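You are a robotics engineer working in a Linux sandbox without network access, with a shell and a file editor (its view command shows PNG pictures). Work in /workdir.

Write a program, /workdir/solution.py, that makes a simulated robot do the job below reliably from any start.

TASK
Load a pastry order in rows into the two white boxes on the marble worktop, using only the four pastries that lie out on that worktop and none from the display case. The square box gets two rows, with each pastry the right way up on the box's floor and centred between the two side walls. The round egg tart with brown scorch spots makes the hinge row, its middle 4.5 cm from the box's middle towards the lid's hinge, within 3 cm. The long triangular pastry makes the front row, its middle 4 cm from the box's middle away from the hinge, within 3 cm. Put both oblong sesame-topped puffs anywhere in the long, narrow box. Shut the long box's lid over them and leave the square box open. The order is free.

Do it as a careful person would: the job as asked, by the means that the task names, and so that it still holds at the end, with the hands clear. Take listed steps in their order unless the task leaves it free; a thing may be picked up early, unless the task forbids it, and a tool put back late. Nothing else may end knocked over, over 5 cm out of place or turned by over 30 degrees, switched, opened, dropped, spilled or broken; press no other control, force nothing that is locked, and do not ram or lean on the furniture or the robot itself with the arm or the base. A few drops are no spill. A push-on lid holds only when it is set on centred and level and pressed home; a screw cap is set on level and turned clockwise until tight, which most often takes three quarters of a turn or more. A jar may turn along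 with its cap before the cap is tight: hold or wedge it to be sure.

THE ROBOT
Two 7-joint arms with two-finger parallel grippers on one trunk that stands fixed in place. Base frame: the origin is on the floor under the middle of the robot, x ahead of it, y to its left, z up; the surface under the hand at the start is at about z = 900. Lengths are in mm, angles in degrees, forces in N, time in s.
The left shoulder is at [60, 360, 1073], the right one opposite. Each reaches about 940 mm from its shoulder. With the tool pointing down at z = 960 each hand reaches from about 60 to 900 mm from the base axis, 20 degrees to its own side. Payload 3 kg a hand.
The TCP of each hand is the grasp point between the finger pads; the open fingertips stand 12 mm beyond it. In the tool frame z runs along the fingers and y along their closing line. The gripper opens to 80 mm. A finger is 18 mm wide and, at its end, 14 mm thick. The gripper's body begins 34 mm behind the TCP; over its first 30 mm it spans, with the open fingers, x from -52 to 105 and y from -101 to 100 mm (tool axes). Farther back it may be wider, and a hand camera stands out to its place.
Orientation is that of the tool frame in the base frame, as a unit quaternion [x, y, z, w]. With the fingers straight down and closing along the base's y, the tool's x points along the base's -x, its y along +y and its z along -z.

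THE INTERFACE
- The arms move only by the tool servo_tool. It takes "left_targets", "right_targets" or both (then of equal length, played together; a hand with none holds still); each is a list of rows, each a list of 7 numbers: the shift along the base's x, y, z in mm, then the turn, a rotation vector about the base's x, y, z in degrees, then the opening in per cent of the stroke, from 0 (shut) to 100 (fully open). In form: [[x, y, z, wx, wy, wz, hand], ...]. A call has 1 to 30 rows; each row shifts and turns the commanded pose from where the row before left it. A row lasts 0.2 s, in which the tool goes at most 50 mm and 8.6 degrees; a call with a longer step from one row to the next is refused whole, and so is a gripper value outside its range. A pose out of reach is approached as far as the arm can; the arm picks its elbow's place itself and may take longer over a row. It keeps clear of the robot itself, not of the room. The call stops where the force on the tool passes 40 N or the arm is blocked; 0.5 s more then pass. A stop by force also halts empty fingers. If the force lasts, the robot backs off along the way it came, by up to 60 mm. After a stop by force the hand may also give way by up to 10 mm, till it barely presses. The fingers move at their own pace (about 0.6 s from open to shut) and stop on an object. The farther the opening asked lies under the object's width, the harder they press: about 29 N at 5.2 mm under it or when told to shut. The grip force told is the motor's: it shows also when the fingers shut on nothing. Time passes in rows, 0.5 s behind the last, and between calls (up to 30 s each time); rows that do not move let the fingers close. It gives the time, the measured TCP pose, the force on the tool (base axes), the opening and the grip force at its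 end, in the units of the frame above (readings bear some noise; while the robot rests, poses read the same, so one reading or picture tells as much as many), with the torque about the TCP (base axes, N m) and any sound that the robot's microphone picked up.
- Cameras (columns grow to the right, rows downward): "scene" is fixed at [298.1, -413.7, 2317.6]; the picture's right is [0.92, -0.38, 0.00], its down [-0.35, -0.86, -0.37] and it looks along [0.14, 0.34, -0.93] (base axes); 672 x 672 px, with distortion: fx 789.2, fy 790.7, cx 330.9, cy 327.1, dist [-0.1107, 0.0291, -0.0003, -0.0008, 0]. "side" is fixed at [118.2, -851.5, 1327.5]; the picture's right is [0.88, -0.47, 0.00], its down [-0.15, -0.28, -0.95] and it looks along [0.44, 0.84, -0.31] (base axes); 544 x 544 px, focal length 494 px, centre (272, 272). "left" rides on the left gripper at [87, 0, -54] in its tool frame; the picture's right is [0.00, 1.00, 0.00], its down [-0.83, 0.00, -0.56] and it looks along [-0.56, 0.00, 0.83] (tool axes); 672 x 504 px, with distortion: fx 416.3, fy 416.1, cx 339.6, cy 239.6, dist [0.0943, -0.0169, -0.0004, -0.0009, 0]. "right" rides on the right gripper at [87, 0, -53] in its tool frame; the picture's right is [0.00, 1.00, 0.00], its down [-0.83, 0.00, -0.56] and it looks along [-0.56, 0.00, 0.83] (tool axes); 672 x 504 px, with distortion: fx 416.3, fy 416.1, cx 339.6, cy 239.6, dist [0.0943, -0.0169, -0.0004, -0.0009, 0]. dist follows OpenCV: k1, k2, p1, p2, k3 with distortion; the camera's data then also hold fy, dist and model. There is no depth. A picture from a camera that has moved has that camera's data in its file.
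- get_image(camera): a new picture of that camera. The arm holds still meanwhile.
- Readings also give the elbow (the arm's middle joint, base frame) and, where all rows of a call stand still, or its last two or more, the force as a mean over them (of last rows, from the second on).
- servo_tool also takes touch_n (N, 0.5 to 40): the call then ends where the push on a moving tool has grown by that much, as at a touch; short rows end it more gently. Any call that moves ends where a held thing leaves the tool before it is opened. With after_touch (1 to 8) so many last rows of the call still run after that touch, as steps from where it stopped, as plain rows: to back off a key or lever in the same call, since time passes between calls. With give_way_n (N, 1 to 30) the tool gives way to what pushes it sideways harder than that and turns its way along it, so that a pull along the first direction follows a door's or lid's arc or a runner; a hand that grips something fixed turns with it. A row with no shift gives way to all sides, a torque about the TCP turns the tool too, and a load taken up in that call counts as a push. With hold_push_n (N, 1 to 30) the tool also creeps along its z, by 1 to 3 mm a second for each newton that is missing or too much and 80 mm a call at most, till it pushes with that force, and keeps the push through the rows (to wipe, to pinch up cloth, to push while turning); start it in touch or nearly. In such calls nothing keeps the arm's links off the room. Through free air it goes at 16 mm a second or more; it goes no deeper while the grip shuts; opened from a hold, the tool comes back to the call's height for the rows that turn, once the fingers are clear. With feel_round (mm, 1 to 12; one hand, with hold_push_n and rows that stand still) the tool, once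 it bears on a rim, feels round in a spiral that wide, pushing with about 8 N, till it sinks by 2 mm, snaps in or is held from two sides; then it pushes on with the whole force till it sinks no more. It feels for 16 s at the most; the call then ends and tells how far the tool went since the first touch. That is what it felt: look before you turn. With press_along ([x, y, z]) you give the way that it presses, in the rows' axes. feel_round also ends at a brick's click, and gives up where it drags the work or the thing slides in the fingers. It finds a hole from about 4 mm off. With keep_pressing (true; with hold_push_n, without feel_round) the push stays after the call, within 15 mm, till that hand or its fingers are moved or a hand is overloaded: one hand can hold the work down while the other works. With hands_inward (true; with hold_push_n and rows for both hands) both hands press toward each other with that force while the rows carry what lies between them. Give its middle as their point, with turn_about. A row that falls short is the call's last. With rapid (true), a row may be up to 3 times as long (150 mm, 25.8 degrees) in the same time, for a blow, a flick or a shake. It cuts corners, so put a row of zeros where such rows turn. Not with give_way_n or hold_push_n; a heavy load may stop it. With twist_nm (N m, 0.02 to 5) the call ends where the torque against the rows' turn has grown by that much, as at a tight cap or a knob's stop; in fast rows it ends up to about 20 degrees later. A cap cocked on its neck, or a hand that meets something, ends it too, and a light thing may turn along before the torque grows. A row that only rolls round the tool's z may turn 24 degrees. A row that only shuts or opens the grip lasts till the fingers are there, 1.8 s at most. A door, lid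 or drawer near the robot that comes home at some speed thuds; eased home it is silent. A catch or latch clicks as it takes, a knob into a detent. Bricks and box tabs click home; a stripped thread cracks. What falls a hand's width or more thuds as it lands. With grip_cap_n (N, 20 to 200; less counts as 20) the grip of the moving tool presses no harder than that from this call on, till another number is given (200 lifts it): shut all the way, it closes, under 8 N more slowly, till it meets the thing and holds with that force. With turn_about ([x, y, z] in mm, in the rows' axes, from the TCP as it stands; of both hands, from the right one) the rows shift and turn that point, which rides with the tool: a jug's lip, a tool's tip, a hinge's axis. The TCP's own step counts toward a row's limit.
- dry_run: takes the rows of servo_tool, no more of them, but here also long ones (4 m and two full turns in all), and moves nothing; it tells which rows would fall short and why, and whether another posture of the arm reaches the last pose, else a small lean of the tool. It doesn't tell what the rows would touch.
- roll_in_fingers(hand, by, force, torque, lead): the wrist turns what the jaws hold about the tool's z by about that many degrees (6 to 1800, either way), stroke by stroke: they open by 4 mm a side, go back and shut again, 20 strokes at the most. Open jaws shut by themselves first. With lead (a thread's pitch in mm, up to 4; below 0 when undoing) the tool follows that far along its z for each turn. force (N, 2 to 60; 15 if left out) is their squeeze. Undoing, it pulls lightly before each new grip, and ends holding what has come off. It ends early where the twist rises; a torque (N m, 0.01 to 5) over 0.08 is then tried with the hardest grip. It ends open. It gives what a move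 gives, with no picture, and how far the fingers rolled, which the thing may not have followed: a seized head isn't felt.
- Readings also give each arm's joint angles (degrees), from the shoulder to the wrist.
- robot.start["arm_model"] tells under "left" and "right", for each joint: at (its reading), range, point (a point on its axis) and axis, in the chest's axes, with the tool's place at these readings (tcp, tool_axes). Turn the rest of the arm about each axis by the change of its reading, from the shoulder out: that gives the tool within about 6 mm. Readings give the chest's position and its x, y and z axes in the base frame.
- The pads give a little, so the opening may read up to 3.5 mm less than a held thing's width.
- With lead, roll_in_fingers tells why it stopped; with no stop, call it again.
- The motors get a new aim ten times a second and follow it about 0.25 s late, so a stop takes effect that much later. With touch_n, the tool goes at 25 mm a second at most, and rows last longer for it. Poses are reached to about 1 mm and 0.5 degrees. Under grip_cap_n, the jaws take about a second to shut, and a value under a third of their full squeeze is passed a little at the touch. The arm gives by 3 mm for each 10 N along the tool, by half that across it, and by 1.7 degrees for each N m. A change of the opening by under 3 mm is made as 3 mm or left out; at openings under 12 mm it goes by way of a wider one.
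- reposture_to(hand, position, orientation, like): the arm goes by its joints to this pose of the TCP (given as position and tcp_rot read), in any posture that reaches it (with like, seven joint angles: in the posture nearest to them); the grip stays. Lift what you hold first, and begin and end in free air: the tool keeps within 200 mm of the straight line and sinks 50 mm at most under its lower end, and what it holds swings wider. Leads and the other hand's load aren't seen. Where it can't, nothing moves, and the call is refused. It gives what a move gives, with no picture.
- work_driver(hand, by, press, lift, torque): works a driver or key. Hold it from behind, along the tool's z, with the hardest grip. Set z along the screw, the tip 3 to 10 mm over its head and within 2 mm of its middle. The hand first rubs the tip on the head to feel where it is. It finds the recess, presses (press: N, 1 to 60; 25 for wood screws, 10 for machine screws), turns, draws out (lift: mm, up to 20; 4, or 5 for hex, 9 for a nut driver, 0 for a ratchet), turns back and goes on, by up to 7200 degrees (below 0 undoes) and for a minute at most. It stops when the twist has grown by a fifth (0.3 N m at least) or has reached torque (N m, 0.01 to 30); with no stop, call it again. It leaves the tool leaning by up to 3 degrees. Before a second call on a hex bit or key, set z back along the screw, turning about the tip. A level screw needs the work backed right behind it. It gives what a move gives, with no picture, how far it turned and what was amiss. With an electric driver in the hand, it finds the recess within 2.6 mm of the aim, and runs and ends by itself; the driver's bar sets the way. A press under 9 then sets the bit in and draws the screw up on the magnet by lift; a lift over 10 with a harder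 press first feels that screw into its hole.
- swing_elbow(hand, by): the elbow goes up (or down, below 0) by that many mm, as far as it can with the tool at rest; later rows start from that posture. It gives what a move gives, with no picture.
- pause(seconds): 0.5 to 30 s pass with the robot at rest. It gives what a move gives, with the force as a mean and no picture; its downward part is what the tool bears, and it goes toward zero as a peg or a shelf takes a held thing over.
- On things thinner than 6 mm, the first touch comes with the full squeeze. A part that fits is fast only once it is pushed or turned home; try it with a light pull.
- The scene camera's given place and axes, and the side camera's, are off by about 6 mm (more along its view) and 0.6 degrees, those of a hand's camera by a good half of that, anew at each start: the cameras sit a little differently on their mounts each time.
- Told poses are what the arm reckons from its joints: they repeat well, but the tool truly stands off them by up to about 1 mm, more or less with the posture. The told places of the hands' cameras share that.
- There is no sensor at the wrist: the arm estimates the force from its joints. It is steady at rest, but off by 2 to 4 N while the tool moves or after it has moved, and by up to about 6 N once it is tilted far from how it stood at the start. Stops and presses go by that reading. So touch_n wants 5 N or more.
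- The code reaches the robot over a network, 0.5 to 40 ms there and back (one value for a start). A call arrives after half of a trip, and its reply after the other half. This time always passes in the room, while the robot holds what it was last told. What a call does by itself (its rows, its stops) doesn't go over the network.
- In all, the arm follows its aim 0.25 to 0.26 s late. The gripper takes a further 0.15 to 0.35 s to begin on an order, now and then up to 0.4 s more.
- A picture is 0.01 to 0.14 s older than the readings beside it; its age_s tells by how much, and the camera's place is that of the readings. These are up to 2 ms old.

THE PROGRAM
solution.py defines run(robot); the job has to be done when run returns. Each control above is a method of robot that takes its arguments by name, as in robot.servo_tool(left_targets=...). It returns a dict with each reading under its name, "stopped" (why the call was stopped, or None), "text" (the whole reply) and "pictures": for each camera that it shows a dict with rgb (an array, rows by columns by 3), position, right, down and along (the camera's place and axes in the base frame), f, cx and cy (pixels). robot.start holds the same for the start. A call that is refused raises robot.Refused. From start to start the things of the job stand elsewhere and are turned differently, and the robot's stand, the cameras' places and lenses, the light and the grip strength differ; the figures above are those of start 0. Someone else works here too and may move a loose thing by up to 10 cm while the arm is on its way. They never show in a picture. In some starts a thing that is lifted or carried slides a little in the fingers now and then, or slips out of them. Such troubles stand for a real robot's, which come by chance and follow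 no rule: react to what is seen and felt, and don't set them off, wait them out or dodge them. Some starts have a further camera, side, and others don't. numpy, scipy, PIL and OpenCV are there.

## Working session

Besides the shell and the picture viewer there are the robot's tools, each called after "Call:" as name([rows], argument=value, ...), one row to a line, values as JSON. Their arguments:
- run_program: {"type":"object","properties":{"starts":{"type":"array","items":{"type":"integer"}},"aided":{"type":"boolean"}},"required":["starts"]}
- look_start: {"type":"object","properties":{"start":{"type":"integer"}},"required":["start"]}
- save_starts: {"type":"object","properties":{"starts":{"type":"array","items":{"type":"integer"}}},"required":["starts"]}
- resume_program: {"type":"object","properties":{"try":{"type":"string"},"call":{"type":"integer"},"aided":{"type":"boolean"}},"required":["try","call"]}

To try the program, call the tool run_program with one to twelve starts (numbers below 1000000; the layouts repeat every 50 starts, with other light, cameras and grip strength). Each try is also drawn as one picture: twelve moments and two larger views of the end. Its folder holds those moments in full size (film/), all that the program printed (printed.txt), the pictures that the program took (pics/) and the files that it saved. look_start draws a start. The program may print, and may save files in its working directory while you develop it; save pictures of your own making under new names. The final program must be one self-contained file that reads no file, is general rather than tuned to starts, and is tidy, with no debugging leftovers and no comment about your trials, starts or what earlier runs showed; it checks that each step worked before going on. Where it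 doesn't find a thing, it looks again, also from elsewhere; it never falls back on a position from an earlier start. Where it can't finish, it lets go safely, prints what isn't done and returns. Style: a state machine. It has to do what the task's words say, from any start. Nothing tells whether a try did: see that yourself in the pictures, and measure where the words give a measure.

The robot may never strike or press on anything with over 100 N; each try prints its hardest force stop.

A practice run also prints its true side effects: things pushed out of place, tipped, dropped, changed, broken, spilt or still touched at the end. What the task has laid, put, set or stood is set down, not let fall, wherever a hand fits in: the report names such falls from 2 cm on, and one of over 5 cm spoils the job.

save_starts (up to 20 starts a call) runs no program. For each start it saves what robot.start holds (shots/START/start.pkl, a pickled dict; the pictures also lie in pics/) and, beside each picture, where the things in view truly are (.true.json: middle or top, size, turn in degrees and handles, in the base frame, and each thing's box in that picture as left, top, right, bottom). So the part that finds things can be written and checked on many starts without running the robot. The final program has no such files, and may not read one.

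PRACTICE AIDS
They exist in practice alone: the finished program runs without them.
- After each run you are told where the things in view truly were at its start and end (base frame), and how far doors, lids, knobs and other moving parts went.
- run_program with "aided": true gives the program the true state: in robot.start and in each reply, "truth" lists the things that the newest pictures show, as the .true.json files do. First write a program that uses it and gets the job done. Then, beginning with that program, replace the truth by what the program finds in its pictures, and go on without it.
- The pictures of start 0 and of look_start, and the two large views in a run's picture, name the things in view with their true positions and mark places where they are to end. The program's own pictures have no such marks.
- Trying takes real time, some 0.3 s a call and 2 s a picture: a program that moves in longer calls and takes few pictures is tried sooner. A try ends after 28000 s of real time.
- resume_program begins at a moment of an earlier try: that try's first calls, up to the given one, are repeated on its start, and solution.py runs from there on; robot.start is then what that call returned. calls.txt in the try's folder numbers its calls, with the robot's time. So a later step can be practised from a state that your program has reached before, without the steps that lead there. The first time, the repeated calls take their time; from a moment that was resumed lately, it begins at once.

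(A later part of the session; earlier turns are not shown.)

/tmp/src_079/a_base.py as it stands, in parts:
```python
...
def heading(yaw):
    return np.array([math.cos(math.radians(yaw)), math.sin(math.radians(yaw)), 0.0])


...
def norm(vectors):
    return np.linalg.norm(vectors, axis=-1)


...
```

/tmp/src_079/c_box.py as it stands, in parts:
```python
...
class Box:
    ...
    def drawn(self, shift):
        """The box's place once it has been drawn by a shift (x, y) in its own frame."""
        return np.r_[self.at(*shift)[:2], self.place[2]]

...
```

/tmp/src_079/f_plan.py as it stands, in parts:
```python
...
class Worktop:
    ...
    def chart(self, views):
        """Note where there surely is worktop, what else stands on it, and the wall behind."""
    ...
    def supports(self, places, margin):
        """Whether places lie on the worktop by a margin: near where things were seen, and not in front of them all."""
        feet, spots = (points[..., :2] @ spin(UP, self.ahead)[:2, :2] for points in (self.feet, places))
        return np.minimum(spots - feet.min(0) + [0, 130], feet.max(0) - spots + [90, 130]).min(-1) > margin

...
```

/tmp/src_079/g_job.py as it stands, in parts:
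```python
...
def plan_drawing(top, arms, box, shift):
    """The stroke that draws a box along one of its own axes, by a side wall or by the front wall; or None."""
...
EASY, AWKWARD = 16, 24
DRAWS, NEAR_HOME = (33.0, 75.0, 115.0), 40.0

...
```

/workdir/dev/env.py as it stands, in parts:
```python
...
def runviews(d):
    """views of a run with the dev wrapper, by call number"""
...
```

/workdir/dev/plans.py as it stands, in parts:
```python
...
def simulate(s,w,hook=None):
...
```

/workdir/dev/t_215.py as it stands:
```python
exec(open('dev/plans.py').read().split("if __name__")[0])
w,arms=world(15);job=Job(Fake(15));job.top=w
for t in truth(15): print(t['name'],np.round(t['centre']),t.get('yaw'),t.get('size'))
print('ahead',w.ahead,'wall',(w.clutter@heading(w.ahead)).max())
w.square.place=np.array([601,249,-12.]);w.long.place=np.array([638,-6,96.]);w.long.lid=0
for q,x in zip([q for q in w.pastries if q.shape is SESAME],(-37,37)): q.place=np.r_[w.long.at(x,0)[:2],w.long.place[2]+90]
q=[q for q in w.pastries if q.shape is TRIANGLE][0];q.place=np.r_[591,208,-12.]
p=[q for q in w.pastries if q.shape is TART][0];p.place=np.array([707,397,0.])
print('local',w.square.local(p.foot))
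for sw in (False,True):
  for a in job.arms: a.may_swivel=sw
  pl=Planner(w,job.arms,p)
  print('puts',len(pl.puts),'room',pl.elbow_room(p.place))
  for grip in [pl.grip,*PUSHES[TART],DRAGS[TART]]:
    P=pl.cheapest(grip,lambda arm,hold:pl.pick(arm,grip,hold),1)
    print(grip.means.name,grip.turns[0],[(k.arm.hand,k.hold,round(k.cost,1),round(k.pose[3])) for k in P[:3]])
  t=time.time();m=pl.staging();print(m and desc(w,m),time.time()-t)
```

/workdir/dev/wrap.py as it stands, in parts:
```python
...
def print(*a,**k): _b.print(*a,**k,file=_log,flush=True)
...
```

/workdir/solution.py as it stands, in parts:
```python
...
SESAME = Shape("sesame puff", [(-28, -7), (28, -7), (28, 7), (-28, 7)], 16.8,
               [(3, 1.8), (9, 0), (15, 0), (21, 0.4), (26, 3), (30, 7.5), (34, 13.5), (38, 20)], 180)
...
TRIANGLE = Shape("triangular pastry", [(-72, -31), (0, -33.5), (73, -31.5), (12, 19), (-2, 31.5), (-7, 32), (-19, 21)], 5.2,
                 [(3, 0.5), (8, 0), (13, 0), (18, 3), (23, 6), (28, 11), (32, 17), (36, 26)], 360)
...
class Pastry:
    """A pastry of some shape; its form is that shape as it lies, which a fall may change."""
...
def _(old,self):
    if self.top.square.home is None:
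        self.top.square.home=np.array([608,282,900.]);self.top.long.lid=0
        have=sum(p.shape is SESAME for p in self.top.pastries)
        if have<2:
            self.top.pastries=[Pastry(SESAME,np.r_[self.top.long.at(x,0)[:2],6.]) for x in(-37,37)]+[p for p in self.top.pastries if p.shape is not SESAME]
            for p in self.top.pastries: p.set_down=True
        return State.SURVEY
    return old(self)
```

```bash
cd /workdir; export OMP_NUM_THREADS=1 OPENBLAS_NUM_THREADS=1; cat > dev/t_215d.py <<'E'
exec(open('dev/t_215.py').read().split("for sw in")[0])
V=[l() for l in runviews('080_start215').values() if l.tag in('survey','measure')][6:]
del w.find_wall
if sys.argv[1]=='resume': w.feet=np.zeros((0,3))
w.chart(V);del V
print('ahead',w.ahead,'wall',(w.clutter@heading(w.ahead))[:5].max(),len(w.clutter))
c=w.clutter[(w.clutter[:,2]%30!=0)];print('clutter near',c[norm(c-p.foot)<330].min(0),c[norm(c-p.foot)<330].max(0)) if (norm(c-p.foot)<330).any() else 0
for far in DRAWS: print(far,[(way,bool(plan_drawing(w,job.arms,w.square,far*np.array(way))),bool(w.supports(w.square.drawn(far*np.array(way)),60))) for way in((0,-1),(1,0),(-1,0))])
w.square.home=np.array([608,282,900.])
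for q in w.pastries: q.set_down=q is not p
print(simulate(15,w))
E
python dev/t_215d.py resume | tail -6 > /tmp/r.txt & python dev/t_215d.py full | tail -6; wait; echo; cat /tmp/r.txt
```

```text
ahead -4.161666004407159 wall 976.8496452136609 1440
clutter near [653.72 552.27 926.  ] [821.72 720.27 980.  ]
33.0 [((0, -1), True, True), ((1, 0), True, True), ((-1, 0), True, True)]
75.0 [((0, -1), False, True), ((1, 0), True, True), ((-1, 0), True, True)]
115.0 [((0, -1), False, True), ((1, 0), True, True), ((-1, 0), True, True)]
SWIVEL | ROOM squa[-75.   0.] | [carry egg n5 z1019 sup1] | ROOM squa[75.  0.]  117

ahead -3.9905881540431682 wall 980.2487063816587 1237
clutter near [657.29 554.82 926.  ] [825.29 704.82 980.  ]
33.0 [((0, -1), True, True), ((1, 0), True, True), ((-1, 0), True, True)]
75.0 [((0, -1), False, True), ((1, 0), True, True), ((-1, 0), False, False)]
115.0 [((0, -1), False, True), ((1, 0), True, True), ((-1, 0), False, False)]
SWIVEL ['egg tart'] 138
```

```bash
cd /workdir; export OMP_NUM_THREADS=1 OPENBLAS_NUM_THREADS=1; sed -i 's/DRAWS, NEAR_HOME = (33.0, 75.0, 115.0), 40.0/DRAWS, NEAR_HOME = (33.0, 45.0, 75.0, 115.0), 40.0/' src/g_job.py solution.py; grep -n "^DRAWS" src/g_job.py solution.py; python dev/t_215d.py resume | tail -5
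```

```text
src/g_job.py:49:DRAWS, NEAR_HOME = (33.0, 45.0, 75.0, 115.0), 40.0
solution.py:1413:DRAWS, NEAR_HOME = (33.0, 45.0, 75.0, 115.0), 40.0
33.0 [((0, -1), True, True), ((1, 0), True, True), ((-1, 0), True, True)]
45.0 [((0, -1), False, True), ((1, 0), True, True), ((-1, 0), False, False)]
75.0 [((0, -1), False, True), ((1, 0), True, True), ((-1, 0), False, False)]
115.0 [((0, -1), False, True), ((1, 0), True, True), ((-1, 0), False, False)]
SWIVEL ['egg tart'] 184
```

Call:
resume_program(try="077_start215", call=509, aided=true)

```text
start 215: the program ran to its end; ended at 947 s after 110 calls; force stops 0; side effects: none; picture: runs/081_start215/film.png
truly, at the start (base frame, mm): portuguese egg tart middle [649.0, 440.0, 915.0], turned 10.0 degrees; four-tart box top [608.0, 282.0, 901.0], turned -12.0 degrees; curry puff middle [432.0, 372.0, 918.0], turned -94.0 degrees; sesame pork puff middle [543.0, -154.0, 919.0], turned 155.0 degrees; long puff box top [638.0, -6.0, 901.0], turned 96.0 degrees; sesame pork puff middle [412.0, -177.0, 919.0], turned 138.0 degrees; long puff box lid middle [581.0, -13.0, 1008.0], turned to 98.0 degrees (shut 0.0, open 115.0); four-tart box lid middle [636.0, 410.0, 1038.0], turned to 115.0 degrees (shut 0.0, open 115.0); four-tart box middle [608.0, 282.0, 925.0], turned -12.0 degrees; long puff box middle [638.0, -6.0, 926.0], turned 96.0 degrees; tongs middle [544.0, -307.0, 915.0], turned -4.0 degrees
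truly, at the end (base frame, mm): portuguese egg tart middle [707.0, 397.0, 915.0], turned 7.0 degrees; four-tart box top [601.0, 249.0, 901.0], turned -12.0 degrees; curry puff middle [591.0, 208.0, 922.0], turned 168.0 degrees; long puff box lid middle [644.0, -5.0, 952.0], turned to -0.0 degrees (shut 0.0, open 115.0)
truly, parts that move: long puff box lid turns from 0 (shut) to 115 (open) degrees: 98 at the start, -0 to 98 on the way, -0 at the end; four-tart box lid turns from 0 (shut) to 115 (open) degrees: 115 at the start, 115 to 115 on the way, 115 at the end
```

```bash
cd /workdir; cp /tmp/src_079/*.py src/
python - <<'E'
s=open('solution.py').read()
s=s.replace('(33.0, 45.0, 75.0, 115.0)','(33.0, 75.0, 115.0)')
s=s.replace("        have=sum(","        self.top.feet=np.vstack([self.top.feet,Pastry(TRIANGLE,np.array([432.,372,-94])).skin,Pastry(SESAME,np.array([412.,-177,138])).skin])\n        have=sum(")
open('solution.py','w').write(s)
E
tail -11 solution.py | cut -c1-120
```

```text
@_patch(Job,'choose')
def _(old,self):
    if self.top.square.home is None:
        self.top.square.home=np.array([608,282,900.]);self.top.long.lid=0
        self.top.feet=np.vstack([self.top.feet,Pastry(TRIANGLE,np.array([432.,372,-94])).skin,Pastry(SESAME,np.array([41
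        have=sum(p.shape is SESAME for p in self.top.pastries)
        if have<2:
            self.top.pastries=[Pastry(SESAME,np.r_[self.top.long.at(x,0)[:2],6.]) for x in(-37,37)]+[p for p in self.top
            for p in self.top.pastries: p.set_down=True
        return State.SURVEY
    return old(self)
```

Call:
resume_program(try="077_start215", call=509, aided=true)

```text
start 215: the program ran to its end; ended at 1107 s after 243 calls; force stops 0; side effects: none; picture: runs/082_start215/film.png
truly, at the start (base frame, mm): portuguese egg tart middle [649.0, 440.0, 915.0], turned 10.0 degrees; four-tart box top [608.0, 282.0, 901.0], turned -12.0 degrees; curry puff middle [432.0, 372.0, 918.0], turned -94.0 degrees; sesame pork puff middle [543.0, -154.0, 919.0], turned 155.0 degrees; long puff box top [638.0, -6.0, 901.0], turned 96.0 degrees; sesame pork puff middle [412.0, -177.0, 919.0], turned 138.0 degrees; long puff box lid middle [581.0, -13.0, 1008.0], turned to 98.0 degrees (shut 0.0, open 115.0); four-tart box lid middle [636.0, 410.0, 1038.0], turned to 115.0 degrees (shut 0.0, open 115.0); four-tart box middle [608.0, 282.0, 925.0], turned -12.0 degrees; long puff box middle [638.0, -6.0, 926.0], turned 96.0 degrees; tongs middle [544.0, -307.0, 915.0], turned -4.0 degrees
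truly, at the end (base frame, mm): portuguese egg tart middle [607.0, 296.0, 919.0], turned -100.0 degrees; four-tart box top [602.0, 251.0, 901.0], turned -11.0 degrees; curry puff middle [594.0, 210.0, 922.0], turned 169.0 degrees; long puff box lid middle [644.0, -5.0, 952.0], turned to -0.0 degrees (shut 0.0, open 115.0)
truly, parts that move: long puff box lid turns from 0 (shut) to 115 (open) degrees: 98 at the start, -0 to 98 on the way, -0 at the end; four-tart box lid turns from 0 (shut) to 115 (open) degrees: 115 at the start, 115 to 115 on the way, 115 at the end
```

```bash
cd /workdir; grep "DRAWN\|move \|Not done\|^END" runs/082_start215/out.txt | cut -c1-170; dev/mk final; cmp solution.py /tmp/final_079.py && cmp solution.py runs/079_start200/solution.py && echo "solution.py is the file tested in run 079"; grep -c "truth\|open(" solution.py
```

```text
  DRAWN square box [-75.   0.] left [77.5  0.   0. ] got [-75.7   0. ] turn 1.3 from home 82
  move egg tart boxed left (-25, 0) cost 0.8 9.6 [706.5 396.7  -1.1] -> [536.1 311.4 438.8] cpu 4
  DRAWN square box [76.2  0. ] left [79.1  0.   0. ] got [75.8 -2.4] turn -0.1 from home 31
END calls 243 t 1107.0 cpu 144.160856867 MB 258
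undefined {'col', 'trouble', 'tocsr'} unused set() long []
built
solution.py is the file tested in run 079
0
```

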